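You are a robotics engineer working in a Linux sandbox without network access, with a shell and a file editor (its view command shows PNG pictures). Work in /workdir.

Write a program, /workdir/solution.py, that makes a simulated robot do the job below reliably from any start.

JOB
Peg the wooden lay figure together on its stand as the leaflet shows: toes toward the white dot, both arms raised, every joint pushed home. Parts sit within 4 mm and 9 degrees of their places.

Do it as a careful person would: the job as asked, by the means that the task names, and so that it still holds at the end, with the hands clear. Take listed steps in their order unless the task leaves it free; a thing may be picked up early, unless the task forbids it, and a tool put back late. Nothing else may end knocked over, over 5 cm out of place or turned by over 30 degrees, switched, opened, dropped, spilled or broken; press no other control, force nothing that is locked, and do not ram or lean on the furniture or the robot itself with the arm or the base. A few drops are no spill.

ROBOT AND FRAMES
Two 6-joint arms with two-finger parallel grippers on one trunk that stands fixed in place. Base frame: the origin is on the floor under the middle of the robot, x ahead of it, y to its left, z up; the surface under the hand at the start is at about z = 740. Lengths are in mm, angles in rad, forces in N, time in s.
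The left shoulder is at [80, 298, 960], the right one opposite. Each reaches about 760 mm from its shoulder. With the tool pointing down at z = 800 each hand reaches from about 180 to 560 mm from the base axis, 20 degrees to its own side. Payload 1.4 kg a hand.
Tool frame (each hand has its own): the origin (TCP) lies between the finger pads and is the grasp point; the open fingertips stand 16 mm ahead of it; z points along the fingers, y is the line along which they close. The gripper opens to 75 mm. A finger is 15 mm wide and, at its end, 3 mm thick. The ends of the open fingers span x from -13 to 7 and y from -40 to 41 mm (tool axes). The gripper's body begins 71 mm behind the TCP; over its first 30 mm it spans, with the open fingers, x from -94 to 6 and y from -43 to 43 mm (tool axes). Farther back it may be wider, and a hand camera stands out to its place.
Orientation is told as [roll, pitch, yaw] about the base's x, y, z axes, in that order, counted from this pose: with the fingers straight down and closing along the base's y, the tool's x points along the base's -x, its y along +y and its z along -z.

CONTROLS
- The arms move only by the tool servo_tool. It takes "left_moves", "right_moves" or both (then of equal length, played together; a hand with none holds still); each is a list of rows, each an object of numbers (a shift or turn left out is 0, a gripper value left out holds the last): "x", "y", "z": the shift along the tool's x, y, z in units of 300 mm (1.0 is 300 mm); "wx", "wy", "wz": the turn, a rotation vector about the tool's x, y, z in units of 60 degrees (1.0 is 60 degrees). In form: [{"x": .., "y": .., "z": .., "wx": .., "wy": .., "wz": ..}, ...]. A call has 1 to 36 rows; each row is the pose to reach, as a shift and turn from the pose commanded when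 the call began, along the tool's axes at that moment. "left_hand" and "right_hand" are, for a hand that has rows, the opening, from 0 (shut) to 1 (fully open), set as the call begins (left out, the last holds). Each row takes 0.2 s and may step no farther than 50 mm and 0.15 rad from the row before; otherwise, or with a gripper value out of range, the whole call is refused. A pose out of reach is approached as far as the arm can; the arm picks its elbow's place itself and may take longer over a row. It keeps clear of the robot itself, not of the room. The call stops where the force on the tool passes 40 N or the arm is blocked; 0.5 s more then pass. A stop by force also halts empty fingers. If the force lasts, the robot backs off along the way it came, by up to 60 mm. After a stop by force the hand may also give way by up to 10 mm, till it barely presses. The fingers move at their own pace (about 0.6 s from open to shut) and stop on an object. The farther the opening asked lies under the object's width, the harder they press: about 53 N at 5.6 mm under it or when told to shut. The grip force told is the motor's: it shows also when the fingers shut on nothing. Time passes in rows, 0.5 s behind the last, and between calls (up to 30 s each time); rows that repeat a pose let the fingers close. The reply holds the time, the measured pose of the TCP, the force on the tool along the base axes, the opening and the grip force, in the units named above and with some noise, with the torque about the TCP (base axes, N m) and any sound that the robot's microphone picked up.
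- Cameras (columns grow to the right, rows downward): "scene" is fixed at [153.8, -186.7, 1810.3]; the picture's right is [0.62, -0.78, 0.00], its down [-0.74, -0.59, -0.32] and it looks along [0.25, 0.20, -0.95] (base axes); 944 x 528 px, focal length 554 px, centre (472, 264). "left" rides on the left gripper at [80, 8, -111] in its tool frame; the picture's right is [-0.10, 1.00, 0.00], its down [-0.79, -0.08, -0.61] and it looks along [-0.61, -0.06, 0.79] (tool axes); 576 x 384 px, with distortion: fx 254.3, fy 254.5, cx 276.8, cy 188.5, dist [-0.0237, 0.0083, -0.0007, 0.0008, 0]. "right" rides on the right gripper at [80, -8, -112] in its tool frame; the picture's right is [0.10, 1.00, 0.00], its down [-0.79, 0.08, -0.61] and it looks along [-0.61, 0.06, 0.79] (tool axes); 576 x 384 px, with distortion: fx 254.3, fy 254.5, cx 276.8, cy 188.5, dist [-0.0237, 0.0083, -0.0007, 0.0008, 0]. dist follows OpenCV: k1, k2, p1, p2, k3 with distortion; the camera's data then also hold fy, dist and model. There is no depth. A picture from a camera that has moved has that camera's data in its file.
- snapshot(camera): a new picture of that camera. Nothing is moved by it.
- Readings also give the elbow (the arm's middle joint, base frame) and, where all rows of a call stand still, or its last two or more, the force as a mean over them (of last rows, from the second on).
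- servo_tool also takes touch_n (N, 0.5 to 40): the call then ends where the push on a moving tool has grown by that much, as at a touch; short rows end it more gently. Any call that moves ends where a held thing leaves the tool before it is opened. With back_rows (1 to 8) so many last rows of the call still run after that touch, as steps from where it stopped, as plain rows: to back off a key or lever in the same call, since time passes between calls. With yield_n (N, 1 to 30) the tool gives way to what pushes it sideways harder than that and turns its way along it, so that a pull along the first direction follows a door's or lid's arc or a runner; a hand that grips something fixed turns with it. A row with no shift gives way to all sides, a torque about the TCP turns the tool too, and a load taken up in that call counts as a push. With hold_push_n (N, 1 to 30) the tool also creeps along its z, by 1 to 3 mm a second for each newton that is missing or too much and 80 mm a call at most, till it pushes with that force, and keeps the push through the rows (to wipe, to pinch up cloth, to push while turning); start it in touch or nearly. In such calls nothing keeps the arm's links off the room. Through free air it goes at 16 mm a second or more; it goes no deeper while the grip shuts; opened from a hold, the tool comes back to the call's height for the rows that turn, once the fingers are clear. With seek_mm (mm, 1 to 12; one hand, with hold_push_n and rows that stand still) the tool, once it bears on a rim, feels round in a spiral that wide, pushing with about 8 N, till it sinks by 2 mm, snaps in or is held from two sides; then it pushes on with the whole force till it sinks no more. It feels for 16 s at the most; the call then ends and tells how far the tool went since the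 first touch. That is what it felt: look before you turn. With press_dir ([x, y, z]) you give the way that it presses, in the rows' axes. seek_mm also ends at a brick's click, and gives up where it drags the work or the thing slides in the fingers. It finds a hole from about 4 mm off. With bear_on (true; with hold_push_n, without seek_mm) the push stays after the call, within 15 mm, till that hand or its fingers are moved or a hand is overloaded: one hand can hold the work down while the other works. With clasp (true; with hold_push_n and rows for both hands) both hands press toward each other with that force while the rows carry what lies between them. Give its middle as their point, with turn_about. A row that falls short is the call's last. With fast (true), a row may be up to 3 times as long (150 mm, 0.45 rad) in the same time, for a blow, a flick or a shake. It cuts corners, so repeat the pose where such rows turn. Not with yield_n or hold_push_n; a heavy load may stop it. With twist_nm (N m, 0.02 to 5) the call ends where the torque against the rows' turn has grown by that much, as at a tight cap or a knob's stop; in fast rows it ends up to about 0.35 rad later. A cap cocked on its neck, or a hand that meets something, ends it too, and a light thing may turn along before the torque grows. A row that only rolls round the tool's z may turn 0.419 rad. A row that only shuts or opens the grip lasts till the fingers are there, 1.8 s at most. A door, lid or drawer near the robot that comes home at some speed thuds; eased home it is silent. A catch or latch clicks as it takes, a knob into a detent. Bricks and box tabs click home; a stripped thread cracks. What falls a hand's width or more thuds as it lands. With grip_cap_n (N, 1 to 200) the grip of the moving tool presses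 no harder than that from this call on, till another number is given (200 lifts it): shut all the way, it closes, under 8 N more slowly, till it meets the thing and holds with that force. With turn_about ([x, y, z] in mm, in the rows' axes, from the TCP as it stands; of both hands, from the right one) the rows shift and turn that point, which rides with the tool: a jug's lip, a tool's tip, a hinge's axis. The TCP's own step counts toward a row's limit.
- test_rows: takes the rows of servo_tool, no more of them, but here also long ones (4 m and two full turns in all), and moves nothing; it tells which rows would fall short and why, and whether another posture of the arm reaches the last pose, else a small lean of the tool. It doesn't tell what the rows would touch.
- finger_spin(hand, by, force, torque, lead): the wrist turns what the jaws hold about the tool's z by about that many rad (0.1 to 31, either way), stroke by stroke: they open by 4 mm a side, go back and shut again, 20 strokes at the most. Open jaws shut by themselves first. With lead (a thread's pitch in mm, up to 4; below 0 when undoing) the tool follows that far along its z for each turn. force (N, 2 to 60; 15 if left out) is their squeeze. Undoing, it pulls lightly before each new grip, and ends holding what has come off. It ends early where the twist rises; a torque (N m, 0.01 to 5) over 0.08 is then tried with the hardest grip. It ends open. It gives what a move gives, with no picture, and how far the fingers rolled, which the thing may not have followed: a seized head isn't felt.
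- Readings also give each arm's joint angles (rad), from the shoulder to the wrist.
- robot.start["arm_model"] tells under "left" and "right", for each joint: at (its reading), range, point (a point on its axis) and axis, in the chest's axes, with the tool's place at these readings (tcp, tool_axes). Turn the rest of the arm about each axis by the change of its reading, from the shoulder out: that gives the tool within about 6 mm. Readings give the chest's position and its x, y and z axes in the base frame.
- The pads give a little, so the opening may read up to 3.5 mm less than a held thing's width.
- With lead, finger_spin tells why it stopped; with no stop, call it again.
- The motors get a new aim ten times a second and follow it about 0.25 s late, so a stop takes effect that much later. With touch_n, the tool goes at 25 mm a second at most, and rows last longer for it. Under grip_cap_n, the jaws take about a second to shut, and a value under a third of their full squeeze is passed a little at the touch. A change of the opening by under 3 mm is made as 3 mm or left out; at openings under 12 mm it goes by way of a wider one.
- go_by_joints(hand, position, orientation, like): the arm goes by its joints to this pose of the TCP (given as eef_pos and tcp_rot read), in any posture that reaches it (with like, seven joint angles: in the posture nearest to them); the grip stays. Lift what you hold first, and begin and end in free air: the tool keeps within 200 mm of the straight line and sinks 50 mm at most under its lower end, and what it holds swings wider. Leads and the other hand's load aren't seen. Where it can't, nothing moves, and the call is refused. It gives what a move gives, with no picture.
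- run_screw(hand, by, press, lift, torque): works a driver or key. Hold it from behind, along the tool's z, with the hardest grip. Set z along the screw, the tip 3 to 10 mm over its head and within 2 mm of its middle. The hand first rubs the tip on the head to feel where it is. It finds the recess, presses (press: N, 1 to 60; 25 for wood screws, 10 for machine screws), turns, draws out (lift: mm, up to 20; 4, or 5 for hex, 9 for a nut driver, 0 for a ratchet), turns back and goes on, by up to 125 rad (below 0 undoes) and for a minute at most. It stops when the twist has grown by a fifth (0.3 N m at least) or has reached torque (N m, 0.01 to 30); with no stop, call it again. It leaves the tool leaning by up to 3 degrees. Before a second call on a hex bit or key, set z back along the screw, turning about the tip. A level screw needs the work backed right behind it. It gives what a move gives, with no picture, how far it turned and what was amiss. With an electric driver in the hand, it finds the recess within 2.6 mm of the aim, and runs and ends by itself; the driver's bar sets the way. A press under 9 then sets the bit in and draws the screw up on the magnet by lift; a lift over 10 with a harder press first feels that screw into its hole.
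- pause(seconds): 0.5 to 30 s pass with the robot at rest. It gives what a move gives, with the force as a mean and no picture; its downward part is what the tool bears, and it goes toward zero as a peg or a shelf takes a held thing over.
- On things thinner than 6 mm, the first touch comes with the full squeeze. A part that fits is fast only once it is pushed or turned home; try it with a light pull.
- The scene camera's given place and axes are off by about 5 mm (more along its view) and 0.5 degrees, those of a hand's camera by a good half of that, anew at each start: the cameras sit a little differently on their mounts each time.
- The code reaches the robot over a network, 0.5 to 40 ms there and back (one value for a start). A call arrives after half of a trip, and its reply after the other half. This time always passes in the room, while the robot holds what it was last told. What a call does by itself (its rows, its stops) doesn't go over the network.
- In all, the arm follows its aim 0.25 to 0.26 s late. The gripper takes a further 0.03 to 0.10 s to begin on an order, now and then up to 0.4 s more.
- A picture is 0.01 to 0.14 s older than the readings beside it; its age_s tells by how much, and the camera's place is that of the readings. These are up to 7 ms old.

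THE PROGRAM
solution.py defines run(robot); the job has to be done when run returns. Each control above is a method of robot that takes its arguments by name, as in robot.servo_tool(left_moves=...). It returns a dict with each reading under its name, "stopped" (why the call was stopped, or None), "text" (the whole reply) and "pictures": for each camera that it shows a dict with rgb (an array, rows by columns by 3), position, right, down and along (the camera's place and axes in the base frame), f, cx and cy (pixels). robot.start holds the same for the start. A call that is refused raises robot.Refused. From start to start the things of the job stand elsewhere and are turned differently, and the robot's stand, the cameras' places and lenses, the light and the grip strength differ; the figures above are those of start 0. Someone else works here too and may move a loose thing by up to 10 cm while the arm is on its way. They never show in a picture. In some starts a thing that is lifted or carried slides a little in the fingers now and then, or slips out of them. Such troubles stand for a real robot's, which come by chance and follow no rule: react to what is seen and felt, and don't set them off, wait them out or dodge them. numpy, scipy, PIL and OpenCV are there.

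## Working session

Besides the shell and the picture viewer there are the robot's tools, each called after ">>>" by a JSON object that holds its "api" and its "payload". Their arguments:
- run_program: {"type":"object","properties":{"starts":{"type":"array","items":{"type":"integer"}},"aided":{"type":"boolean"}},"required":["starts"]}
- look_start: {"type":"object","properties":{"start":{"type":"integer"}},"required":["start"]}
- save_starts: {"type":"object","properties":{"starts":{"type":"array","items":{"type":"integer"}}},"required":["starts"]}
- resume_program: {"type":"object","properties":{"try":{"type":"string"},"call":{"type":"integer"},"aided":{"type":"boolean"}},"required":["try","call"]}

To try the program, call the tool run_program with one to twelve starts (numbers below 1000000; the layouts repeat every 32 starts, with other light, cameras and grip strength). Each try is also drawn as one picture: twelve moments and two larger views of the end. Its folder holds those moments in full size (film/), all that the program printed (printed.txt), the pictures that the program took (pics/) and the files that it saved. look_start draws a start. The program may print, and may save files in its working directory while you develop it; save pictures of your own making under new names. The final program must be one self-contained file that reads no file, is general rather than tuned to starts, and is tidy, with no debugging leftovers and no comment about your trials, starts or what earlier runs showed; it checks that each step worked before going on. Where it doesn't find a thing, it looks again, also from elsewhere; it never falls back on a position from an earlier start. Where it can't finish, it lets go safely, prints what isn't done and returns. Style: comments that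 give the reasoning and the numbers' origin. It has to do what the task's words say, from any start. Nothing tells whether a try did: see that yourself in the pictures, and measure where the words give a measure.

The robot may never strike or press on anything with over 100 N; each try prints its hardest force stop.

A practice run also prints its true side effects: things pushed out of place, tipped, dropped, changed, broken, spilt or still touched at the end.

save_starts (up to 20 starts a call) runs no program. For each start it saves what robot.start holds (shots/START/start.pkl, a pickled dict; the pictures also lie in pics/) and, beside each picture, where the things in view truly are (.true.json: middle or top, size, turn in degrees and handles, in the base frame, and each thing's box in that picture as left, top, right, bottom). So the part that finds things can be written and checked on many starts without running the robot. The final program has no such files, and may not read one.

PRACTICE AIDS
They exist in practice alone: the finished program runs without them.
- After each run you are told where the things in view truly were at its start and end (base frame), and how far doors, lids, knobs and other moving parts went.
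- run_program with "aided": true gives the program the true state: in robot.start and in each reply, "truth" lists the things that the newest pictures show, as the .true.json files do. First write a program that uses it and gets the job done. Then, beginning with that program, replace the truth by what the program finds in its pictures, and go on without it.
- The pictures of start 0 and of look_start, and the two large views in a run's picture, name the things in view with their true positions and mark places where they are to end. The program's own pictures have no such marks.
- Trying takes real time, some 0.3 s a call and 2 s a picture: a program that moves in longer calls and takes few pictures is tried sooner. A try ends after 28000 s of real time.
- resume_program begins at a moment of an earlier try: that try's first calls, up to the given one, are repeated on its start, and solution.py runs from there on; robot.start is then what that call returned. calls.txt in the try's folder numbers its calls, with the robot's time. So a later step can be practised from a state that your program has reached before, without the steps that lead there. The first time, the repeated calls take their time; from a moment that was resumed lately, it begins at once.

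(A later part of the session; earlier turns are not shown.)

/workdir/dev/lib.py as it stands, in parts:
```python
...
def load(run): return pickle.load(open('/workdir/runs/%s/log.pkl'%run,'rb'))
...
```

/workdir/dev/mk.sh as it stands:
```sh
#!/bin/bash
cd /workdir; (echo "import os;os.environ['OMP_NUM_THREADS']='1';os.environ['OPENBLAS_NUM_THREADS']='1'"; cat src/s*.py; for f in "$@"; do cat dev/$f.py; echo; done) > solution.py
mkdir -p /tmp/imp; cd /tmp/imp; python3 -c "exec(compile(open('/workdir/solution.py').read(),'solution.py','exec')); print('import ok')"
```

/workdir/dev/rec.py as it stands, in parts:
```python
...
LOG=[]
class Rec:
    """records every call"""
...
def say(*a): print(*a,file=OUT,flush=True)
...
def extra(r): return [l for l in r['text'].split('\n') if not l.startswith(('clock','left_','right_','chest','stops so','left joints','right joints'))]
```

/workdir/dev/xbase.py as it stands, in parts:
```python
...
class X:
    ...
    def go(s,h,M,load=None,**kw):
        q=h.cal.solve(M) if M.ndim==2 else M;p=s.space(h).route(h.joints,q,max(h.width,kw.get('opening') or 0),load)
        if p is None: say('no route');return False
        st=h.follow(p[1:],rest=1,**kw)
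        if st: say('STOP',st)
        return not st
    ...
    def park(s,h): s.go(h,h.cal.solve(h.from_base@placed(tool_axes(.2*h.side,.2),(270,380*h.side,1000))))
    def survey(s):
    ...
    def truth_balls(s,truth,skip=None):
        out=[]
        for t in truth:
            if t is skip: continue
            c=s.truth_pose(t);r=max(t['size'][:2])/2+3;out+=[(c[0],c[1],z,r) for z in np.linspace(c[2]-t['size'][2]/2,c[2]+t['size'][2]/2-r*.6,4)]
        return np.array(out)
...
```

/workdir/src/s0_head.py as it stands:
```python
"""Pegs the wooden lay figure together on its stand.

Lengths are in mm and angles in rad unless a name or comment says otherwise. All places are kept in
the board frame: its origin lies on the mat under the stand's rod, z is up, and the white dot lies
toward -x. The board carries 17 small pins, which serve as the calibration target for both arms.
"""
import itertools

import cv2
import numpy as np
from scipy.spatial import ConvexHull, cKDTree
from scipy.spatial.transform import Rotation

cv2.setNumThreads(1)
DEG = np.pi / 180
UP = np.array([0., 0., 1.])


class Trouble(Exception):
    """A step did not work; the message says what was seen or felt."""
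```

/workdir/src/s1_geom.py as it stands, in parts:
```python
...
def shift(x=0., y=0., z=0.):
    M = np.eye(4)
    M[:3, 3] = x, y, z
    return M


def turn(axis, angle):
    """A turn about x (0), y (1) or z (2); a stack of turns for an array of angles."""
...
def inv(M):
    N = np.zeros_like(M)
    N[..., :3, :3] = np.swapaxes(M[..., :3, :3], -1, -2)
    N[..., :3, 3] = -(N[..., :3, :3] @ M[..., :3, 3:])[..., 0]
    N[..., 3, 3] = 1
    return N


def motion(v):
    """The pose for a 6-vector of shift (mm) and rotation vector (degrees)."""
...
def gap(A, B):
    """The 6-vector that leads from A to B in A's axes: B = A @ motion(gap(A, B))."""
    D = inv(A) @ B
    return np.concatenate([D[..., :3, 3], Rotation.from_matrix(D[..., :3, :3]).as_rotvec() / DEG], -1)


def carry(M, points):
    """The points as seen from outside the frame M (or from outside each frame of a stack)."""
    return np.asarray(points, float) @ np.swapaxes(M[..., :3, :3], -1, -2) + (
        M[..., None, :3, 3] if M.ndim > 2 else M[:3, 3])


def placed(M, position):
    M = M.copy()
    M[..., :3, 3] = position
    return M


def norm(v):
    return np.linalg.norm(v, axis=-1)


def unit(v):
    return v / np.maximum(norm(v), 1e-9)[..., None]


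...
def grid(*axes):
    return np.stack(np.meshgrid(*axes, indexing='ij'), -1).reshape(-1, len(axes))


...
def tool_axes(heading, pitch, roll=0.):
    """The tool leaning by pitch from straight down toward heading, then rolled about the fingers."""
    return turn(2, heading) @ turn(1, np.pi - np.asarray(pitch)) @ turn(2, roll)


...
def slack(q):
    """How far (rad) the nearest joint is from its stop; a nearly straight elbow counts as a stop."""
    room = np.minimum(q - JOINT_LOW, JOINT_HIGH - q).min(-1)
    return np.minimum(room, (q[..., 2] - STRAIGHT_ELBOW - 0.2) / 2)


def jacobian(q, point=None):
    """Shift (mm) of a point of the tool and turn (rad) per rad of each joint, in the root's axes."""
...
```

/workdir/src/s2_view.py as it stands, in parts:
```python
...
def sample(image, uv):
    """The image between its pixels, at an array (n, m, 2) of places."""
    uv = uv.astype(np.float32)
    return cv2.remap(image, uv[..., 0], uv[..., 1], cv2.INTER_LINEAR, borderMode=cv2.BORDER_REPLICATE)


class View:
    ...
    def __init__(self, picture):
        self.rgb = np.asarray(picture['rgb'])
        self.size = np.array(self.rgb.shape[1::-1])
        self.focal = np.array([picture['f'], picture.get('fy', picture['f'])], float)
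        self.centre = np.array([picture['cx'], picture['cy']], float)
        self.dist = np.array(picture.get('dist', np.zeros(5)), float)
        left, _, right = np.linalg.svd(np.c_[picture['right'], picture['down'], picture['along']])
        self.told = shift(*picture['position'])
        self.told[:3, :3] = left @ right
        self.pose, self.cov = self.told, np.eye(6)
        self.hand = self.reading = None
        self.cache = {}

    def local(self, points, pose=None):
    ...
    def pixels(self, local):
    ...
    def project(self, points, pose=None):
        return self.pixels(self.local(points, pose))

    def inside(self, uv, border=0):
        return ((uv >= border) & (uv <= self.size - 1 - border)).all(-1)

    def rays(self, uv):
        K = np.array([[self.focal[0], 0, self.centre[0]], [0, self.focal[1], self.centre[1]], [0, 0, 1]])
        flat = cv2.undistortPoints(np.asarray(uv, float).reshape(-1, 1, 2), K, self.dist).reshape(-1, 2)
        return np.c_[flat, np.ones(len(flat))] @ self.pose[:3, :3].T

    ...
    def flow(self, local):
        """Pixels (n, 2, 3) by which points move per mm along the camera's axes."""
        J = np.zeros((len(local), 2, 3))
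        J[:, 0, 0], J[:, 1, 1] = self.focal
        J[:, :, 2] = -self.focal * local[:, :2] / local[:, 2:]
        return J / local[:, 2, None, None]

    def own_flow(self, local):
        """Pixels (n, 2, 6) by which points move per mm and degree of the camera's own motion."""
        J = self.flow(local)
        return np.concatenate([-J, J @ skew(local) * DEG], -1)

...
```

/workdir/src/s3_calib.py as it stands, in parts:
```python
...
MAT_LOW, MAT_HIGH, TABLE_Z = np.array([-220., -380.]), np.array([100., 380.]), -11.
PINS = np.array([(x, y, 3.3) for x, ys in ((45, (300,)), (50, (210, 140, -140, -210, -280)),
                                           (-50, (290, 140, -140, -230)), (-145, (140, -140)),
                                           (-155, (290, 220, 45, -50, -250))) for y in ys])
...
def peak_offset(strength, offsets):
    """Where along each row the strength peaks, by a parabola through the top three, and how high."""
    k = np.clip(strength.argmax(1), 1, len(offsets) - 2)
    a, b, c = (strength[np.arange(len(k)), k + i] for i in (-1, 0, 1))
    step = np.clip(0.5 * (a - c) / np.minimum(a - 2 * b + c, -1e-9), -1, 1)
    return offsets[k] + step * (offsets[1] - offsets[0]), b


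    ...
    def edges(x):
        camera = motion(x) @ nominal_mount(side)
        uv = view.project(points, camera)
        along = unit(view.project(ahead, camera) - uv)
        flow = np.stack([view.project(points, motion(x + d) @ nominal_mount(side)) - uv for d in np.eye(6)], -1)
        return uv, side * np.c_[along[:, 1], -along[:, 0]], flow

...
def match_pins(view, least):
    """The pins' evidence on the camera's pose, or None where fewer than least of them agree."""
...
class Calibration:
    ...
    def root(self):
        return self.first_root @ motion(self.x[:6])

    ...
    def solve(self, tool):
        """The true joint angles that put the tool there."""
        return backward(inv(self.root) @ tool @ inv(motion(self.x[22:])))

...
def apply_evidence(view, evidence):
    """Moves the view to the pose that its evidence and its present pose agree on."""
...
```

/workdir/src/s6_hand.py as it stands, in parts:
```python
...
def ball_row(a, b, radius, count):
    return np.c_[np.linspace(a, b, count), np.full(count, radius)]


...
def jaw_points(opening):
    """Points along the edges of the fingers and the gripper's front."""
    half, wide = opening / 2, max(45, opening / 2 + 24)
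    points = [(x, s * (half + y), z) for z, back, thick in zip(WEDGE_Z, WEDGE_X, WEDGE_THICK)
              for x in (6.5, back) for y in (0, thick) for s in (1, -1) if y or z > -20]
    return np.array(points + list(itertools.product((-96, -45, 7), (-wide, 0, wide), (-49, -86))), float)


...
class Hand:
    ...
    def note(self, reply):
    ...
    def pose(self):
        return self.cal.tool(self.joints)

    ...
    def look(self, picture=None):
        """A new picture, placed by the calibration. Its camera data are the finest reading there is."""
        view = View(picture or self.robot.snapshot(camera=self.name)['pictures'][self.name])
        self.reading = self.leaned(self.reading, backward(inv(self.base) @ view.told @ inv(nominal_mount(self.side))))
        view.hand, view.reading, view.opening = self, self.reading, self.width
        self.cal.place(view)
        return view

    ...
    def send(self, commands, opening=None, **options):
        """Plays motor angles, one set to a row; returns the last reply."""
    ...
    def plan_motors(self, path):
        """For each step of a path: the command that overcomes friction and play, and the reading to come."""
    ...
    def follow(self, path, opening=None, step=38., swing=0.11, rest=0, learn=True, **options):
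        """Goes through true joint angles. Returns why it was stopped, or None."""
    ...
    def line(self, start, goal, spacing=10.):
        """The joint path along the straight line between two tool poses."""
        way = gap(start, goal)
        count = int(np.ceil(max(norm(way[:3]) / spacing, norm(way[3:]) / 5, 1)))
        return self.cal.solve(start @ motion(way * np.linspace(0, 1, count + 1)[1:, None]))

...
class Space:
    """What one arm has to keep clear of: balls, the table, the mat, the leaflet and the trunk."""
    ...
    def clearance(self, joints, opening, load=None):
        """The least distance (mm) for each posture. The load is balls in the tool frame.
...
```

```bash
cd /workdir; cat > src/s4_shapes.py <<'E'
# ---------------------------------------------------------------------------------------------
# The parts: convex pieces measured in close pictures, and how they go together
# ---------------------------------------------------------------------------------------------

WOOD, DARK, OTHER = range(3)


def lathe(*rings, sides=24, power=2.):
    """The corners of a turned piece, from rings (z, radius) or (z, radius along x, radius along y)."""
    c, s = np.cos(np.arange(sides) * 2 * np.pi / sides), np.sin(np.arange(sides) * 2 * np.pi / sides)
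    bulge = (abs(c) ** power + abs(s) ** power) ** (-1 / power)
    return np.concatenate([np.c_[ring[1] * c * bulge, ring[-1] * s * bulge, np.full(sides, ring[0])] for ring in rings])


def bead(z, radius, low, high, x=0.):
    """A ball around (x, 0, z), cut flat at the heights low and high."""
    angles = np.linspace(*np.arcsin((np.array([low, high]) - z) / radius), 8)
    return lathe(*zip(z + radius * np.sin(angles), radius * np.cos(angles))) + [x, 0, 0]


def block(low, high):
    return grid(*zip(low, high)).astype(float)


class Piece:
    """A convex solid."""

    def __init__(self, corners, finish=WOOD):
        self.corners, self.finish = corners, finish
        self.hull = ConvexHull(corners)
        self.planes = np.unique(self.hull.equations.round(4), axis=0)
        self.centre = (corners.min(0) + corners.max(0)) / 2
        self.radius = norm(corners - self.centre).max()

    def depth(self, points):
        return -(points @ self.planes[:, :3].T + self.planes[:, 3]).max(-1)

    def crossing(self, eye, points, grown=0.):
        """Where the ray from eye through each point (at 1) enters the piece; inf where it misses."""
        rays = points - eye
        found = np.full(len(points), np.inf)
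        near = norm(np.cross(unit(rays), self.centre - eye)) < self.radius + max(grown, 0)
        if near.any():
            height, rate = self.planes[:, :3] @ eye + self.planes[:, 3] - grown, rays[near] @ self.planes[:, :3].T
            at = -height / np.where(rate == 0, 1e-9, rate)
            enter, leave = np.where(rate < 0, at, 0).max(1), np.where(rate >= 0, at, np.inf).min(1)
            found[near] = np.where(enter < leave, enter, np.inf)
        return found

    def balls(self):
        """A few balls that stand for the piece to within about 1.5 mm."""
        faces = self.corners[self.hull.simplices]
        mixes = np.random.default_rng(0).dirichlet([.7] * 3, 1 + 1200 // len(faces))
        bare = np.r_[self.corners, (mixes @ faces).reshape(-1, 3)]
        half = np.ptp(self.corners, axis=0) / 2
        centres = self.centre + grid(*[np.arange(-(h // 2), h // 2 + 1) * 2 for h in half])
        radii = self.depth(centres) + 0.8
        centres, radii = centres[radii > 2], radii[radii > 2]
        covers = cdist(centres, bare) < radii[:, None] + 2
        chosen = []
        while covers.shape[1] > 0.04 * len(bare) and covers.any():
            chosen.append((covers.sum(1) + 0.01 * radii).argmax())
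            covers = covers[:, ~covers[chosen[-1]]]
        return np.c_[centres[chosen], radii[chosen]]


def peg(x, z, square=False, height=12.):
    """A dark peg, 6 mm across, with its chamfer."""
    rings = (0, 2.95), (height - 1.6, 2.95), (height, 1.85)
    corners = np.concatenate([block((-r, -r, h), (r, r, h))[::2] for h, r in rings]) if square else lathe(*rings, sides=12)
    return Piece(corners + [x, 0, z], DARK)


class Shape:
    """A kind of part. Its origin is the mouth of its socket, z is up, and toes point along -y.

    period: the turn about z after which it looks the same (0 for a round part).
    grips: (place, direction of closing or None for any level one, width) where the pads may lie."""

    def __init__(self, name, period, grips, *pieces):
        self.name, self.period, self.grips = name, period, grips
        self.pieces = [p if isinstance(p, Piece) else Piece(p) for p in pieces]
        self.corners = np.concatenate([p.corners for p in self.pieces])
        self.centre = (self.corners.min(0) + self.corners.max(0)) / 2
        self.radius = norm(self.corners - self.centre).max()

    @functools.cached_property
    def balls(self):
        return np.concatenate([p.balls() for p in self.pieces])


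X, Y = np.eye(3)[:2]
FOOT = Shape('foot', 2 * np.pi, [((0, 0, 13), X, 19.5), ((0, 0, 18), None, 18)],
             lathe((0, 10), (7, 10), (14, 9.3), (21, 8)),
             np.array([(s * x, -y, k * (16.4 - 0.325 * y)) for s in (1, -1) for k in (0, 1)
                       for x, y in ((8.6, 4.7), (9.8, 18.3), (10.3, 24.5), (9.2, 32.5), (4.3, 38))]), peg(0, 21))
SHIN = Shape('shin', 0, [((0, 0, 34), None, 21.4)],
             lathe((0, 7), (10, 8.3), (20, 9.7), (30, 10.5), (36, 10.7), (42, 10), (48, 7)), bead(55.7, 9.7, 48, 62), peg(0, 62))
THIGH = Shape('thigh', 0, [((0, 0, 41), None, 26)],
              lathe((0, 9.1), (12, 10.5), (24, 11.7), (36, 12.9), (46, 13.1), (51, 8.2)), bead(58.1, 11.3, 50, 66), peg(0, 66))
PELVIS = Shape('pelvis', np.pi, [((0, 0, 16), Y, 36)],
               lathe((0, 33.5, 17.6), (8, 33.5, 18.1), (20, 33.3, 18), (28, 30.3, 16.4), (36, 22.8, 12.3), sides=32, power=3.),
               peg(0, 36, True))
WAIST = Shape('waist ball', np.pi / 2, [((0, 0, 13), None, 31)], bead(11, 15.5, 0, 22), peg(0, 22, True))
TORSO = Shape('torso', np.pi, [((0, 0, 34), Y, 39.6)],
              lathe((0, 25.6, 13.7), (10, 31.3, 16), (20, 35.7, 18.2), (30, 39.1, 19.8), (42.5, 39.9, 19.9), sides=32),
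              lathe((42.5, 20, 19.1), (48, 18.6, 18.2), (54, 15.3, 14.8), (58, 9.2, 9.2)),
              peg(0, 58), peg(32, 42.5, True), peg(-32, 42.5, True))
NECK = Shape('neck', 0, [((0, 0, 12), None, 16)], lathe((0, 8.9), (6, 7.8)), lathe((6, 7.8), (17, 8)), peg(0, 17))
HEAD = Shape('head', 0, [((0, 0, 25), None, 32.6)],
             lathe((0, 8.1), (6, 11.8), (13, 14.7), (21, 16.3), (28, 16.3), (35, 14.2), (41, 9.7), (44, 2.5)))
ARM = Shape('arm', 2 * np.pi, [((0, 0, 11), Y, 22), ((20, 0, 11), Y, 17.8)],
            bead(8.6, 11.1, 0, 19.6), bead(9.5, 10.4, 0, 17.2, 53),
            lathe((8, 7.5), (19, 8.9), (32, 8), (46, 6.6), sides=16)[:, [2, 0, 1]] + [0, 0, 9.5], peg(53, 17.2))
FOREARM = Shape('forearm', 0, [((0, 0, 14), None, 17)],
                lathe((0, 7), (8, 8.6), (16, 8.4), (26, 7.1), (34, 6.1)), bead(39.9, 7.2, 34, 44), peg(0, 44))
HAND = Shape('hand', np.pi, [((0, 0, 15), Y, 14.2), ((0, 0, 15), X, 22.3)],
             lathe((0, 9.8, 6.2), (6, 10.9, 7.1), (14, 11.2, 7.1), (23, 10.2, 6.6), (30, 8.1, 5.3), (36, 3.3, 2.1)))
STAND = Shape('stand', 2 * np.pi, [], Piece(lathe((0, 64), (14, 64), (18, 59.5), sides=48), OTHER),
              Piece(lathe((18, 1.95), (187, 1.95), sides=8), OTHER), peg(19, 18, True, 10), peg(-19, 18, True, 10))
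STAND.balls = np.r_[[(0, 0, z, 2.5) for z in range(20, 187, 3)], [(x, 0, 24, 5) for x in (19, -19)]]

# The leaflet's steps in their order: the part, the step that it sits on (None: the stand), its place
# there and its turn. Steps of the same shape may be done in either order.
STEPS = [(FOOT, None, (19, 0, 18), 0), (FOOT, None, (-19, 0, 18), 0),
         (SHIN, 0, (0, 0, 21), 0), (SHIN, 1, (0, 0, 21), 0),
         (THIGH, 2, (0, 0, 62), 0), (THIGH, 3, (0, 0, 62), 0),
         (PELVIS, None, (0, 0, 167), 0), (WAIST, 6, (0, 0, 36), 0), (TORSO, 7, (0, 0, 22), 0),
         (NECK, 8, (0, 0, 58), 0), (HEAD, 9, (0, 0, 17), 0),
         (ARM, 8, (32, 0, 42.5), 0), (ARM, 8, (-32, 0, 42.5), np.pi),
         (FOREARM, 11, (53, 0, 17.2), 0), (FOREARM, 12, (53, 0, 17.2), 0),
         (HAND, 13, (0, 0, 44), 0), (HAND, 14, (0, 0, 44), 0)]
SHAPES = list(dict.fromkeys(step[0] for step in STEPS))


class Body:
    """A shape somewhere, with the spread (mm, degrees; own axes) of what is known of its pose."""

    def __init__(self, shape, pose, spread=(2, 2, 1, 2, 2, 5)):
        self.shape, self.pose, self.spread = shape, pose, np.array(spread, float)

    @property
    def centre(self):
        return carry(self.pose, self.shape.centre)

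    @property
    def balls(self):
        return moved_balls(self.pose, self.shape.balls)

    @property
    def tilt(self):
        return np.arccos(np.clip(self.pose[2, 2], -1, 1))


def moved_balls(M, balls):
    return np.c_[carry(M, balls[:, :3]), balls[:, 3]]


E
cat > src/s5_fit.py <<'E'
# ---------------------------------------------------------------------------------------------
# Fitting shapes to pictures by their outlines
# ---------------------------------------------------------------------------------------------

def outline(view, body, spacing):
    """Points (own frame) on the outline of the body's pieces, their outward normals in the picture,
    and the number of the piece that each lies on."""
    found = []
    for k, piece in enumerate(body.shape.pieces):
        uv = view.project(carry(body.pose, piece.corners))
        a = cv2.convexHull(uv.astype(np.float32), returnPoints=False)[:, 0]
        b = np.roll(a, -1)
        sides = uv[b] - uv[a]
        run = np.r_[0, np.cumsum(norm(sides))]
        count = int(np.clip(run[-1] / spacing, 8, 150))
        at = (np.arange(count) + 0.5) * run[-1] / count
        side = np.clip(np.searchsorted(run, at) - 1, 0, len(a) - 1)
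        t = ((at - run[side]) / np.maximum(np.diff(run)[side], 1e-9))[:, None]
        found.append((piece.corners[a[side]] * (1 - t) + piece.corners[b[side]] * t,
                      unit(sides[side, ::-1] * [1, -1]), np.full(count, k)))
    return [np.concatenate(column) for column in zip(*found)]


def in_sight(view, points, finish, others, own=None, pieces=None):
    """Which outline points nothing hides, and which of them have no wood of a part right behind."""
    eye = view.pose[:3, 3]
    seen = view.inside(view.project(points), 3) & (view.local(points)[:, 2] > 30)
    clear = np.ones(len(points), bool)
    rays = unit(points - eye)
    for body in others:
        if norm(np.cross(rays, body.centre - eye)).min() > body.shape.radius + 2:
            continue
        back = inv(body.pose)
        own_eye, own_points = carry(back, eye), carry(back, points)
        for k, piece in enumerate(body.shape.pieces):
            at = piece.crossing(own_eye, own_points, 0.4 if body is own else 1.)
            if body is own:
                at[pieces == k] = np.inf
            seen &= at > 1
            if piece.finish == WOOD:
                clear &= np.isinf(at) | (finish != WOOD)
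    return seen, seen & clear


def visible_outline(view, body, others, spacing=2.5):
    """The part of the body's outline that should show as an edge: points, normals and finishes."""
    points, normals, pieces = outline(view, body, spacing)
    finish = np.array([p.finish for p in body.shape.pieces])[pieces]
    around = [body] + [b for b in others if b is not body] + view.screens
    keep = in_sight(view, carry(body.pose, points), finish, around, body, pieces)[1]
    return points[keep], normals[keep], finish[keep]


def find_edges(view, uv, normals, reach):
    """How far (pixels) along each normal the best edge lies, and its strength. A change of colour
    counts more than one of brightness, which a shadow makes too."""
    offsets = np.arange(-reach - 1, reach + 1.01, 0.5)
    profile = sample(view.smooth, uv[:, None] + offsets[:, None] * normals[:, None])
    change = (profile[:, 2:] - profile[:, :-2]) * np.sqrt(80 / (profile.mean((1, 2), keepdims=True) + 10))
    grey = change.mean(2, keepdims=True)
    strength = np.sqrt(grey[..., 0] ** 2 + 4 * ((change - grey) ** 2).sum(2))
    return peak_offset(strength * np.exp(-(offsets[1:-1] / (2 * reach)) ** 2), offsets[1:-1])


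def fit(bodies, views, others=(), reaches=(5, 3.5, 2.5, 1.5, 1.5), keep_views=False):
    """Moves the bodies and the views, each within its spread, until the outlines lie on edges.

    Each body gets its support (the share of its visible outline that lies on an edge), the number
    of points that this rests on, and the covariance of its pose."""
    things = list(bodies) + list(views)
    starts = [thing.pose for thing in things]
    priors = [np.diag(body.spread ** -2) for body in bodies] + [np.linalg.inv(view.cov) for view in views]
    for reach in reaches:
        H = block_diag(*priors)
        pull = np.concatenate([P @ gap(thing.pose, start) for P, thing, start in zip(priors, things, starts)])
        hits = [[np.zeros(0, bool)] for _ in bodies]
        for (i, body), (j, view) in itertools.product(enumerate(bodies), enumerate(views, len(bodies))):
            if not view.shows(body.centre, body.shape.radius):
                continue
            points, normals, _ = visible_outline(view, body, list(bodies) + list(others))
            if len(points) < 6:
                continue
            local = view.local(carry(body.pose, points))
            miss, strength = find_edges(view, view.pixels(local), normals, reach)
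            # Neighbouring points share their errors, hence the factor; an edge on the ground has a shadow.
            weight = (strength > 4) * (abs(miss) < reach) / (3 * ((0.1 + 0.15 * reach) ** 2 + miss ** 2))
            weight *= np.where(carry(body.pose, points)[:, 2] < 1.5, 0.3, 1)
            push = np.einsum('ni,nij->nj', normals, view.flow(local)) @ view.pose[:3, :3].T @ body.pose[:3, :3]
            J = np.c_[push, np.cross(points, push) * DEG, np.einsum('ni,nij->nj', normals, view.own_flow(local))]
            at = np.r_[6 * i:6 * i + 6, 6 * j:6 * j + 6]
            H[np.ix_(at, at)] += J.T * weight @ J
            pull[at] += J.T @ (weight * miss)
            hits[i].append((strength > 4) & (abs(miss) < 0.8))
        cov = np.linalg.inv(H)
        for thing, step in zip(things, (cov @ pull).reshape(-1, 6)):
            thing.pose = thing.pose @ motion(step)
    for i, body in enumerate(bodies):
        found = np.concatenate(hits[i])
        body.support, body.points = found.sum() / (len(found) + 5), len(found)
        body.cov = cov[6 * i:6 * i + 6, 6 * i:6 * i + 6]
    for j, view in enumerate(views, len(bodies)):
        if keep_views:
            view.cov = cov[6 * j:6 * j + 6, 6 * j:6 * j + 6]
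        else:
            view.pose = starts[j]


E
python3 - <<'E'
s=open('/workdir/src/s0_head.py').read()
s=s.replace("import itertools\n","import functools\nimport itertools\n").replace("from scipy.spatial import ConvexHull, cKDTree\n","from scipy.linalg import block_diag\nfrom scipy.spatial import ConvexHull, cKDTree\nfrom scipy.spatial.distance import cdist\n")
open('/workdir/src/s0_head.py','w').write(s)
s=open('/workdir/src/s2_view.py').read()
s=s.replace("        self.hand = self.reading = None\n","        self.hand = self.reading = None\n        self.screens = []\n")
s=s.replace("    def rays(self, uv):",'''    def shows(self, point, radius=0.):
        """Whether a ball reaches into the picture; below zero, whether a point lies that far inside."""
        local = self.local(point)
        return local[2] > 40 and self.inside(self.pixels(local), -radius * self.focal[0] / local[2])

    def rays(self, uv):''')
open('/workdir/src/s2_view.py','w').write(s)
E
cat > /tmp/a.py <<'E'
exec(open('/workdir/dev/lib.py').read())
t=time.time()
for s in SHAPES: print(s.name,len(s.balls),end='; ')
print(time.time()-t)
for s in range(16):
    import json
    T={}
    for f in glob.glob('/workdir/shots/%d/pics/*.true.json'%s)+glob.glob('/workdir/shots/%d/*.true.json'%s):
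        d=json.load(open(f))
        for t in (d if isinstance(d,list) else d.get('things',[])): T[t['name'],tuple(t.get('centre',t.get('middle')))]=t
    print(s,len(T),[{k:v for k,v in t.items() if k in('name','centre','size','yaw','tilt','foot_top_z')} for t in T.values() if t.get('tilt',0)>1 or 'stand' in t['name'] or 'board' in t['name']])
E
python3 /tmp/a.py; cat lay.py
```

```text
foot 28; shin 9; thigh 13; pelvis 29; waist ball 7; torso 61; neck 14; head 2; arm 8; forearm 6; hand 8; 0.44161224365234375
0 16 []
1 16 [{'name': 'figure pelvis', 'centre': [374.0, 315.0, 772.0], 'size': [67.0, 36.0, 48.0], 'yaw': 176.0, 'tilt': 17, 'foot_top_z': [739.0, 805.0]}]
2 16 [{'name': 'figure torso', 'centre': [710.0, 411.0, 759.0], 'size': [80.0, 40.0, 70.0], 'yaw': 84.0, 'tilt': 85, 'foot_top_z': [731.0, 787.0]}, {'name': 'figure hand', 'centre': [452.0, 482.0, 746.0], 'size': [22.0, 14.0, 36.0], 'yaw': 1.0, 'tilt': 97, 'foot_top_z': [736.0, 757.0]}]
3 16 []
4 16 [{'name': 'figure hand', 'centre': [593.0, 386.0, 746.0], 'size': [22.0, 14.0, 36.0], 'yaw': 85.0, 'tilt': 97, 'foot_top_z': [736.0, 757.0]}]
5 16 [{'name': 'figure torso', 'centre': [567.0, 239.0, 759.0], 'size': [80.0, 40.0, 70.0], 'yaw': -91.0, 'tilt': 85, 'foot_top_z': [731.0, 787.0]}]
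6 16 [{'name': 'figure thigh', 'centre': [550.0, 194.0, 752.0], 'size': [26.0, 26.0, 78.0], 'yaw': 93.0, 'tilt': 86, 'foot_top_z': [734.0, 771.0]}]
7 16 []
8 16 []
9 16 [{'name': 'figure pelvis', 'centre': [225.0, -182.0, 772.0], 'size': [67.0, 36.0, 48.0], 'yaw': 16.0, 'tilt': 17, 'foot_top_z': [738.0, 806.0]}]
10 16 [{'name': 'figure pelvis', 'centre': [318.0, -13.0, 769.0], 'size': [67.0, 36.0, 48.0], 'yaw': 103.0, 'tilt': 20, 'foot_top_z': [738.0, 800.0]}]
11 16 []
12 16 []
13 16 []
14 16 [{'name': 'figure thigh', 'centre': [697.0, 204.0, 752.0], 'size': [26.0, 26.0, 78.0], 'yaw': -105.0, 'tilt': 86, 'foot_top_z': [734.0, 771.0]}]
15 16 []
import json,sys,glob,pickle,os
import numpy as np
def things(s):
    seen={}
    for c in ['scene','left','right']:
        for t in json.load(open('shots/%d/pics/000_%s.true.json'%(s,c)))['things']:
            seen[(t['name'],tuple(t['centre']))]=t
    return list(seen.values())
if __name__=='__main__':
  for s in sorted(int(x) for x in os.listdir('shots')):
    T=things(s)
    st=pickle.load(open('shots/%d/start.pkl'%s,'rb'))
    p=st['pictures']['scene']
    print(s,len(T),'cam',p['position'],p['f'],p['rgb'].shape,'L',st['left_eef_pos'],'R',st['right_eef_pos'],'chest',st['chest position'])
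    print('    tilted:',[(t['name'][7:],t['centre'],t['tilt']) for t in T if t['tilt']>1], 'offmat',[(t['name'][7:]) for t in T if t['tilt']<=1 and t['foot_top_z'][0]<748], set(t['foot_top_z'][0] for t in T))
    print('    x',min(t['centre'][0] for t in T),max(t['centre'][0] for t in T),'y',min(t['centre'][1] for t in T),max(t['centre'][1] for t in T), set(t['name'] for t in T if not t['name'].startswith('figure')))
```

```bash
cd /workdir; cat > src/s7_tmp.py <<'E'
LEAFLET_LOW,LEAFLET_HIGH=np.array([-12,-230,-10]),np.array([150,230,320])
LEAFLET=shift(118,-260,TABLE_Z)@turn(1,30*DEG)
STAND_BALLS=np.r_[ball_row((0,0,15),(0,0,186),2.5,70),[(r*np.cos(a),r*np.sin(a),5,14) for r,n in ((0,1),(20,6),(38,12),(56,20)) for a in np.arange(n)*2*np.pi/n]]
E
cat > dev/e4.py <<'E'
SURVEY=[SURVEY[i] for i in (0,2,5,6,7)]
def run(robot):
    robot=Rec(robot);x=X(robot);R=[]
    try:
        x.survey();truth=robot.snapshot(camera='scene')['truth']
        truth=list({(t['name'],tuple(t['centre'])):t for e in LOG for t in e['r'].get('truth',[]) if e['kind']!='start'}.values())
        truth=[t for t in truth if t['name'][7:] not in ('stand','board','leaflet')];x.extra=np.r_[x.truth_balls(truth),np.c_[PINS,np.full(17,4)]]
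        for h in x.H.values():
            for daz,pitch in ((0,40),(-1.1,40),(0,5)):
                best=None
                for p in grid(np.arange(-180,60,20.),np.arange(80,340,20.)*h.side,[45.]):
                    d=p-h.cal.root[:3,3];M=placed(tool_axes(np.arctan2(d[1],d[0])+daz*h.side,pitch*DEG),p);q=h.cal.solve(np.array([M,shift(z=-10)@M]))
                    if slack(q).min()<.2: continue
                    c=Space(h,np.r_[x.extra,STAND_BALLS],LEAFLET);c.boxes=c.boxes[2:];c=c.clearance(h.cal.solve(np.array([M,shift(z=-30)@M])),0).min()
                    if best is None or c>best[0]: best=c,M
                M=best[1];say(h.name,daz,pitch,best[0],M[:3,3]);x.go(h,shift(z=40)@M,opening=0);low=carry(M,jaw_points(0))[:,2].min();M=shift(z=-low)@M
                h.follow(h.line(h.pose,shift(z=3)@M),rest=1)
                q0=h.cal.solve(M);qb=h.plan_motors(q0[None])[0][0]
                for dz,dy in ((-3,0),(0,0),(3,0),(6,0),(10,0),(14,0),(18,0),(18,5),(18,-5),(10,0),(-3,0)):
                    qc=qb+h.cal.solve(shift(0,dy,-dz)@M)-q0;r=h.send([qc]*3);h.note(r)
                    v=h.look();m=v.pose;v.cov=v.cov+np.diag([4,4,4,1,1,1.]);ev=match_pins(v,4)
                    if ev: apply_evidence(v,ev)
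                    J=jacobian(h.reading[:6]);J[:3]/=1000;tau=J.T@np.r_[r[h.name+'_force'],r[h.name+'_torque']]
                    hid=(h.cal.solve(v.pose@inv(h.cal.mount))-h.joints)/DEG if ev else None
                    say(dz,dy,'F',r[h.name+'_force'],'tau',tau,'dq',(qc-h.reading[:6])/DEG,'hid',hid,extra(r));R.append((h.name,daz,pitch,dz,dy,qc,h.reading,tau,hid))
                    if r['stopped'] or norm(h.force)>28 and dy==0 and dz<18: break
                h.follow(h.line(h.pose,shift(z=80)@M),learn=False)
            x.park(h)
    finally: pickle.dump(R,open('R.pkl','wb'))
E
dev/mk.sh rec xbase e4
```

```text
import ok
```

>>> {"api": "run_program", "payload": {"starts": [0], "aided": true}}

```text
start 0: the program ran to its end; ended at 159 s after 157 calls; force stops 0; side effects: none; picture: runs/008_start0/film.png
truly, at the start (base frame, mm): figure foot middle [470.0, 405.0, 767.0], turned -90.0 degrees; figure foot middle [410.0, 1.0, 767.0], turned 33.0 degrees; figure shin middle [635.0, 268.0, 777.0], turned 5.0 degrees; figure shin middle [350.0, 65.0, 788.0], turned -87.0 degrees; figure thigh middle [551.0, 342.0, 790.0], turned -38.0 degrees; figure thigh middle [331.0, -84.0, 790.0], turned 55.0 degrees; figure pelvis middle [301.0, 221.0, 775.0], turned 165.0 degrees; figure waist ball middle [500.0, -91.0, 768.0], turned -3.0 degrees; figure torso middle [339.0, 443.0, 786.0], turned -79.0 degrees; figure neck middle [575.0, 279.0, 765.0], turned -2.0 degrees; figure head middle [504.0, -266.0, 773.0], turned 149.0 degrees; figure arm middle [376.0, 272.0, 766.0], turned -177.0 degrees; figure arm middle [390.0, -234.0, 766.0], turned -118.0 degrees; figure forearm middle [396.0, 351.0, 779.0], turned -102.0 degrees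; figure forearm middle [506.0, -161.0, 779.0], turned -2.0 degrees; figure hand middle [568.0, 407.0, 769.0], turned 62.0 degrees
truly, at the end (base frame, mm): figure foot middle [470.0, 405.0, 767.0], turned -90.0 degrees; figure foot middle [410.0, 1.0, 767.0], turned 33.0 degrees; figure shin middle [635.0, 268.0, 777.0], turned 5.0 degrees; figure shin middle [350.0, 65.0, 788.0], turned -88.0 degrees; figure thigh middle [551.0, 342.0, 790.0], turned -38.0 degrees; figure thigh middle [331.0, -84.0, 790.0], turned 55.0 degrees; figure pelvis middle [301.0, 221.0, 775.0], turned 165.0 degrees; figure waist ball middle [500.0, -91.0, 768.0], turned -3.0 degrees; figure torso middle [339.0, 443.0, 786.0], turned -79.0 degrees; figure neck middle [575.0, 279.0, 765.0], turned -2.0 degrees; figure head middle [504.0, -266.0, 773.0], turned 149.0 degrees; figure arm middle [376.0, 273.0, 766.0], turned -177.0 degrees; figure arm middle [390.0, -234.0, 766.0], turned -118.0 degrees; figure forearm middle [396.0, 351.0, 779.0], turned -102.0 degrees; figure forearm middle [506.0, -161.0, 779.0], turned -2.0 degrees; figure hand middle [568.0, 407.0, 769.0], turned 62.0 degrees
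```

```bash
cd /workdir; sed -n 11,48p runs/008_start0/out.txt | cut -c1-230
```

```text
left 0 40 16.8342260785262 [-20. 260.  45.]
-3 0 F [-1.5, 1.4, 1.0] tau [ 0.64 -0.14  0.3   0.18 -0.25  0.08] dq [ 0.03  0.06  0.03 -0.38 -0.39  0.07] hid None []
0 0 F [-1.7, -0.2, 3.2] tau [-0.05 -0.92 -0.09  0.04 -0.    0.04] dq [ 0.04  0.22  0.06 -0.86 -0.38  0.08] hid None []
3 0 F [-8.6, 0.5, 16.3] tau [ 0.51 -4.96 -0.76 -0.1  -0.18  0.06] dq [ 0.06  0.61  0.25 -1.5  -0.35  0.11] hid None []
6 0 F [-14.0, -0.9, 23.6] tau [ 0.18 -6.79 -0.32  0.25 -0.13  0.04] dq [-0.01  1.01  0.13 -1.78 -0.34  0.09] hid None []
10 0 F [-18.4, -0.6, 32.5] tau [ 0.45 -9.49 -0.75  0.15 -0.2   0.05] dq [-0.01  1.3   0.17 -2.38 -0.37  0.06] hid None []
left -1.1 40 26.381863011901345 [  0. 120.  45.]
-3 0 F [-2.0, -0.3, 2.1] tau [-0.36 -0.54  0.22  0.36  0.24 -0.07] dq [-0.12  0.    0.55 -0.87  0.04 -1.04] hid [ 0.06 -0.17  0.13 -0.16  0.22  0.1 ] []
0 0 F [-2.2, 0.3, 2.5] tau [-0.16 -0.66  0.22  0.4   0.17 -0.03] dq [-0.1   0.01  0.51 -1.01  0.02 -1.01] hid [ 0.09 -0.16  0.16 -0.23  0.28  0.05] []
3 0 F [-1.3, 2.2, 5.3] tau [ 0.84 -2.02 -0.75  0.11  0.06 -0.02] dq [-0.14  0.32  0.52 -1.32 -0.3  -0.67] hid [ 0.19 -0.2   0.17 -0.23  0.26 -0.06] []
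6 0 F [-1.3, 2.7, 11.2] tau [ 1.06 -4.55 -2.15 -0.11  0.4  -0.03] dq [-0.28  0.48  0.62 -1.62 -0.92 -0.46] hid [ 0.31 -0.33  0.22 -0.25  0.33 -0.04] []
10 0 F [-2.7, 5.9, 15.8] tau [ 2.33 -6.27 -2.69  0.02  0.29 -0.02] dq [-0.35  0.94  0.58 -2.02 -1.19 -0.26] hid [ 0.38 -0.38  0.18 -0.19  0.43 -0.01] []
14 0 F [-5.5, 7.8, 21.3] tau [ 2.86 -8.05 -2.88  0.49  0.56 -0.13] dq [-0.57  1.1   0.87 -2.62 -1.86 -0.1 ] hid [ 0.43 -0.57  0.27 -0.17  0.46 -0.04] []
18 0 F [-5.9, 10.6, 27.7] tau [  4.12 -10.73  -4.22   0.33   0.65  -0.15] dq [-0.73  1.48  0.89 -3.12 -2.32  0.07] hid [ 0.53 -0.65  0.35 -0.39  0.7  -0.12] []
18 5 F [-6.5, 8.1, 24.2] tau [ 3.03 -9.08 -3.17  0.6   0.8  -0.29] dq [-0.47  1.37  0.72 -2.36 -3.07  0.89] hid [ 0.5  -0.58  0.27 -0.32  0.78 -0.15] []
18 -5 F [-6.6, 13.8, 30.0] tau [  5.44 -11.57  -4.46   0.41   0.29  -0.1 ] dq [-1.    1.6   0.84 -3.34 -1.91  0.23] hid [ 0.57 -0.74  0.46 -0.38  0.52 -0.09] []
10 0 F [-3.6, 6.8, 18.0] tau [ 2.7  -7.08 -2.9   0.1   0.37 -0.08] dq [-0.55  0.77  0.61 -1.66 -1.76  0.97] hid [ 0.47 -0.41  0.23 -0.16  0.47 -0.09] []
-3 0 F [1.7, 0.5, 0.5] tau [ 0.41 -0.54 -0.75 -0.4  -0.09  0.07] dq [-0.07 -0.28  0.27  0.01 -0.43  0.51] hid [ 0.17 -0.03  0.2  -0.19  0.17  0.06] []
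left 0 5 32.66647643576776 [  0. 120.  45.]
-3 0 F [-3.3, 0.9, 1.5] tau [ 0.1   0.03  0.84  0.9  -0.03 -0.02] dq [-0.07  0.3  -0.22 -0.16 -0.73 -0.08] hid [-0.06 -0.61  1.09 -0.97 -0.01  0.02] []
0 0 F [-5.6, 0.8, 0.9] tau [-0.18  0.66  1.64  1.37  0.13 -0.05] dq [-0.07  0.09  0.25 -0.26 -0.54 -0.1 ] hid [-0.05 -0.56  0.99 -0.91 -0.06  0.02] []
3 0 F [-4.4, 0.6, 4.8] tau [-0.19 -1.28  0.41  1.17  0.07 -0.01] dq [ 0.01  0.25  0.5  -0.76 -0.51 -0.09] hid [-0.06 -0.58  0.89 -0.72 -0.12  0.01] []
6 0 F [-3.8, 0.7, 6.7] tau [-0.06 -2.18 -0.14  1.11  0.05 -0.02] dq [ 0.05  0.48  0.62 -1.17 -0.48 -0.04] hid [-0.06 -0.64  0.87 -0.72 -0.12  0.02] []
10 0 F [3.7, -0.7, 15.5] tau [ 0.06 -7.48 -4.48 -0.48  0.01 -0.  ] dq [ 0.03  0.76  0.86 -1.82 -0.46 -0.05] hid [-0.07 -0.73  0.88 -0.68 -0.14  0.  ] []
14 0 F [-2.5, -0.1, 18.1] tau [-0.26 -7.45 -3.01  1.06  0.13 -0.07] dq [-0.05  1.06  1.04 -2.39 -0.47 -0.09] hid [-0.07 -0.93  1.07 -0.86 -0.09  0.  ] []
18 0 F [-1.3, -0.4, 23.2] tau [-0.33 -9.96 -4.52  0.87  0.14 -0.02] dq [-0.02  1.24  1.46 -3.14 -0.44 -0.08] hid [-0.08 -1.    1.03 -0.74 -0.1   0.  ] []
18 5 F [-0.3, -1.6, 24.3] tau [ -0.77 -10.61  -5.1    0.65   0.25  -0.06] dq [ 0.16  1.2   1.45 -2.94 -0.77  0.46] hid [-0.21 -1.16  1.2  -1.03  0.05 -0.02] []
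18 -5 F [1.2, 0.5, 24.7] tau [  0.41 -10.99  -5.5    0.45  -0.14  -0.02] dq [-0.1   1.26  1.26 -3.18  0.19 -0.51] hid [ 0.01 -1.1   1.11 -0.79 -0.26 -0.06] []
10 0 F [2.5, -0.6, 15.0] tau [-0.01 -7.03 -3.97 -0.2  -0.05  0.  ] dq [ 0.15  0.69  0.96 -1.88  0.23  0.01] hid [-0.17 -0.76  0.92 -0.79 -0.24 -0.05] []
-3 0 F [3.3, -1.7, -1.3] tau [-0.46 -0.13 -0.92 -0.92  0.13 -0.01] dq [ 0.11 -0.25  0.39 -0.11  0.2   0.03] hid [-0.13 -0.45  0.93 -0.79 -0.16 -0.05] []
right 0 40 18.66748715074783 [  40. -100.   45.]
-3 0 F [-2.7, -0.7, 1.5] tau [ 0.42 -0.31  0.45  0.37 -0.13  0.05] dq [ 0.07  0.34 -0.36 -0.28 -0.24  0.06] hid None []
0 0 F [-3.6, 0.0, 0.9] tau [ 1.02  0.08  0.8   0.53 -0.31  0.1 ] dq [ 0.04  0.44 -0.27 -0.69 -0.24  0.06] hid None []
3 0 F [-5.5, -1.1, 6.5] tau [ 1.   -2.49 -0.28  0.28 -0.31  0.12] dq [ 0.02  0.68 -0.25 -0.9  -0.26  0.06] hid None []
6 0 F [-6.3, -4.3, 11.1] tau [-0.32 -4.55 -1.01  0.15  0.08 -0.01] dq [ 0.07  0.98 -0.28 -1.21 -0.21  0.08] hid None []
10 0 F [-9.2, -5.8, 15.7] tau [-0.21 -6.45 -1.42  0.2   0.01  0.  ] dq [ 0.04  1.34 -0.11 -1.79 -0.2   0.09] hid None []
14 0 F [-11.2, -5.4, 24.4] tau [  0.53 -10.66  -3.6   -0.42  -0.23   0.1 ] dq [ 0.06  1.61  0.23 -2.64 -0.22  0.07] hid None []
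18 0 F [-18.1, -11.3, 31.0] tau [ -0.38 -12.68  -2.78   0.43  -0.01   0.06] dq [ 0.08  2.    0.29 -3.23 -0.2   0.08] hid None []
```

```bash
cd /workdir; cat > /tmp/a.py <<'E'
exec(open('/workdir/dev/lib.py').read())
R=pickle.load(open('runs/008_start0/R.pkl','rb'))
import itertools as I
X=[];Y=[];Hh=[];Yh=[]
for k,g in I.groupby(R,lambda r:r[:3]):
    g=list(g);x=np.array([r[5]-r[6][:6] for r in g]);y=np.array([r[7] for r in g]);X+=list(x-x.mean(0));Y+=list(y-y.mean(0))
    h=[(r[8],r[7],r[5]-r[6][:6]) for r in g if r[8] is not None]
    if h: a=np.array(h);Hh+=list(a-a.mean(0))
X,Y,Hh=np.array(X),np.array(Y),np.array(Hh)
print('K',-(X*Y).sum(0)/(X*X).sum(0),'K inv reg',-(Y*Y).sum(0)/(X*Y).sum(0),'corr',(X*Y).sum(0)/np.sqrt((X*X).sum(0)*(Y*Y).sum(0)))
print('hidden deg/Nm',(Hh[:,0]*Hh[:,1]).sum(0)/(Hh[:,1]**2).sum(0),'hidden per dq',(Hh[:,0]*Hh[:,2]/DEG).sum(0)/((Hh[:,2]/DEG)**2).sum(0))
E
python3 /tmp/a.py; sed -n 49,80p runs/008_start0/out.txt | cut -c1-150 | awk 'NR<14'
```

```text
K [300.72 400.17 288.49   7.52  11.22   2.73] K inv reg [385.19 427.36 369.98  74.12  25.73  28.97] corr [-0.88 -0.97 -0.88 -0.32 -0.66 -0.31]
hidden deg/Nm [ 0.1   0.05 -0.    0.03  0.63  0.43] hidden per dq [-0.6  -0.39 -0.02 -0.02 -0.2  -0.06]
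18 5 F [-18.0, -12.2, 32.3] tau [ -0.69 -13.25  -3.01   0.47   0.05  -0.03] dq [ 0.22  1.97  0.19 -3.73 -0.11  0.42] hid None []
18 -5 F [-14.6, -8.6, 29.9] tau [ -0.09 -12.81  -3.87  -0.33  -0.12   0.08] dq [-0.11  1.87  0.28 -2.42  0.16 -0.3 ] hid None []
10 0 F [-11.7, -7.8, 17.1] tau [-0.4  -6.6  -0.76  0.68 -0.   -0.01] dq [ 0.05  1.35 -0.16 -1.67  0.43  0.07] hid None []
-3 0 F [-1.1, -0.8, 1.5] tau [-0.04 -0.56 -0.03  0.08 -0.04 -0.  ] dq [ 0.01  0.08 -0.36 -0.01  0.35  0.05] hid None []
right -1.1 40 27.778979195433536 [-180. -320.   45.]
-3 0 F [-1.0, 0.5, 0.6] tau [ 0.18  0.09  0.4   0.26 -0.11  0.08] dq [ 0.19  0.08 -0.04 -0.47 -0.11 -0.27] hid None []
0 0 F [-0.4, -0.3, 0.6] tau [-0.11 -0.03  0.11  0.1  -0.02  0.08] dq [ 0.02  0.16  0.12 -0.53 -0.12 -0.35] hid None []
3 0 F [-4.9, -3.8, 14.0] tau [-0.67 -2.51 -0.26  0.55 -0.47  0.11] dq [ 0.2   0.45  0.29 -1.21  0.46 -0.32] hid None []
6 0 F [-4.7, -8.2, 24.0] tau [-1.94 -4.91 -2.    0.2  -0.52  0.17] dq [ 0.48  0.91  0.42 -2.03  0.99 -0.33] hid None []
10 0 F [-7.0, -13.2, 33.7] tau [-3.02 -6.76 -2.49  0.41 -0.59  0.19] dq [ 0.58  1.1   0.5  -2.93  1.25 -0.34] hid None []
right 0 5 29.52495943501488 [ -80. -200.   45.]
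-3 0 F [3.6, 2.3, 1.1] tau [ 0.15 -1.16 -1.76 -0.96 -0.09  0.05] dq [-0.02  0.09 -0.13 -0.11 -0.31  0.1 ] hid [ 0.07  0.05 -0.07  0.23  0.14  0.11] []
0 0 F [2.2, 1.7, 6.3] tau [ 0.21 -2.88 -2.23 -0.52 -0.08  0.03] dq [-0.02  0.37 -0.05 -0.5  -0.32  0.06] hid [ 0.07 -0.05 -0.08  0.26  0.13  0.11] []
```

```bash
cd /workdir; python3 - <<'E'
s=open('dev/e4.py').read()
s=s.replace("((0,40),(-1.1,40),(0,5))","((0,48),(-1.3,45))")
s=s.replace("for dz,dy in ((-3,0),(0,0),(3,0),(6,0),(10,0),(14,0),(18,0),(18,5),(18,-5),(10,0),(-3,0)):","for dz,dy in ((0,0),(4,0),(8,0),(12,0),(16,0),(20,0),(24,0),(16,0),(8,0),(0,0)):")
s=s.replace("qc=qb+h.cal.solve(shift(0,dy,-dz)@M)-q0;r=h.send([qc]*3)","qc=h.reading[:6]+(jacobian(h.reading[:6])[:3].T@[0,0,-dz-2]/1000)/[380,400,330,12,12,12];r=h.send([qc]*3)")
s=s.replace("qb=h.plan_motors(q0[None])[0][0]","h.follow(h.line(h.pose,shift(z=-3)@M),learn=False)")
s=s.replace("if r['stopped'] or norm(h.force)>28 and dy==0 and dz<18: break","if r['stopped']: break")
s=s.replace("'hid',hid,","'at',h.pose[:3,3]-M[:3,3],")
s=s.replace("h.follow(h.line(h.pose,shift(z=80)@M),learn=False)","h.follow(h.line(h.pose,shift(z=80)@M),learn=False,step=15)")
open('dev/e5.py','w').write(s)
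E
dev/mk.sh rec xbase e5
```

```text
import ok
```

>>> {"api": "run_program", "payload": {"starts": [0], "aided": true}}

```text
start 0: the program crashed; ended at 105 s after 100 calls; force stops 1, the hardest at 40 N; side effects: lf board is still touched; picture: runs/009_start0/film.png
truly, at the start (base frame, mm): figure foot middle [470.0, 405.0, 767.0], turned -90.0 degrees; figure foot middle [410.0, 1.0, 767.0], turned 33.0 degrees; figure shin middle [635.0, 268.0, 777.0], turned 5.0 degrees; figure shin middle [350.0, 65.0, 788.0], turned -87.0 degrees; figure thigh middle [551.0, 342.0, 790.0], turned -38.0 degrees; figure thigh middle [331.0, -84.0, 790.0], turned 55.0 degrees; figure pelvis middle [301.0, 221.0, 775.0], turned 165.0 degrees; figure waist ball middle [500.0, -91.0, 768.0], turned -3.0 degrees; figure torso middle [339.0, 443.0, 786.0], turned -79.0 degrees; figure neck middle [575.0, 279.0, 765.0], turned -2.0 degrees; figure head middle [504.0, -266.0, 773.0], turned 149.0 degrees; figure arm middle [376.0, 272.0, 766.0], turned -177.0 degrees; figure arm middle [390.0, -234.0, 766.0], turned -118.0 degrees; figure forearm middle [396.0, 351.0, 779.0], turned -102.0 degrees; figure forearm middle [506.0, -161.0, 779.0], turned -2.0 degrees; figure hand middle [568.0, 407.0, 769.0], turned 62.0 degrees
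truly, at the end (base frame, mm): figure foot middle [470.0, 405.0, 767.0], turned -90.0 degrees; figure foot middle [410.0, 1.0, 767.0], turned 33.0 degrees; figure shin middle [635.0, 268.0, 777.0], turned 5.0 degrees; figure shin middle [350.0, 65.0, 788.0], turned -88.0 degrees; figure thigh middle [551.0, 342.0, 790.0], turned -38.0 degrees; figure thigh middle [331.0, -84.0, 790.0], turned 55.0 degrees; figure pelvis middle [301.0, 221.0, 775.0], turned 165.0 degrees; figure waist ball middle [500.0, -91.0, 768.0], turned -3.0 degrees; figure torso middle [339.0, 443.0, 786.0], turned -79.0 degrees; figure neck middle [575.0, 279.0, 765.0], turned -2.0 degrees; figure head middle [504.0, -266.0, 773.0], turned 149.0 degrees; figure arm middle [376.0, 272.0, 766.0], turned -177.0 degrees; figure arm middle [390.0, -234.0, 766.0], turned -118.0 degrees; figure forearm middle [399.0, 352.0, 779.0], turned -94.0 degrees; figure forearm middle [506.0, -161.0, 779.0], turned -2.0 degrees; figure hand middle [568.0, 407.0, 769.0], turned 62.0 degrees
Traceback (most recent call last):
  File "solution.py", line 1130, in run
    qc=h.reading[:6]+(jacobian(h.reading[:6])[:3].T@[0,0,-dz-2]/1000)/[380,400,330,12,12,12];r=h.send([qc]*3);h.note(r)
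                                                                                               ~~~~~~^^^^^^^^
  File "solution.py", line 917, in send
    reply = self.robot.servo_tool(**{self.name + '_moves': rows}, **options)
  File "solution.py", line 1045, in call
    t=time.time();r=getattr(s._r,name)(**kw);s.n+=1;s.last=r
                    ~~~~~~~~~~~~~~~~~~^^^^^^
Refused: row 1 steps farther than a row can; nothing moved
```

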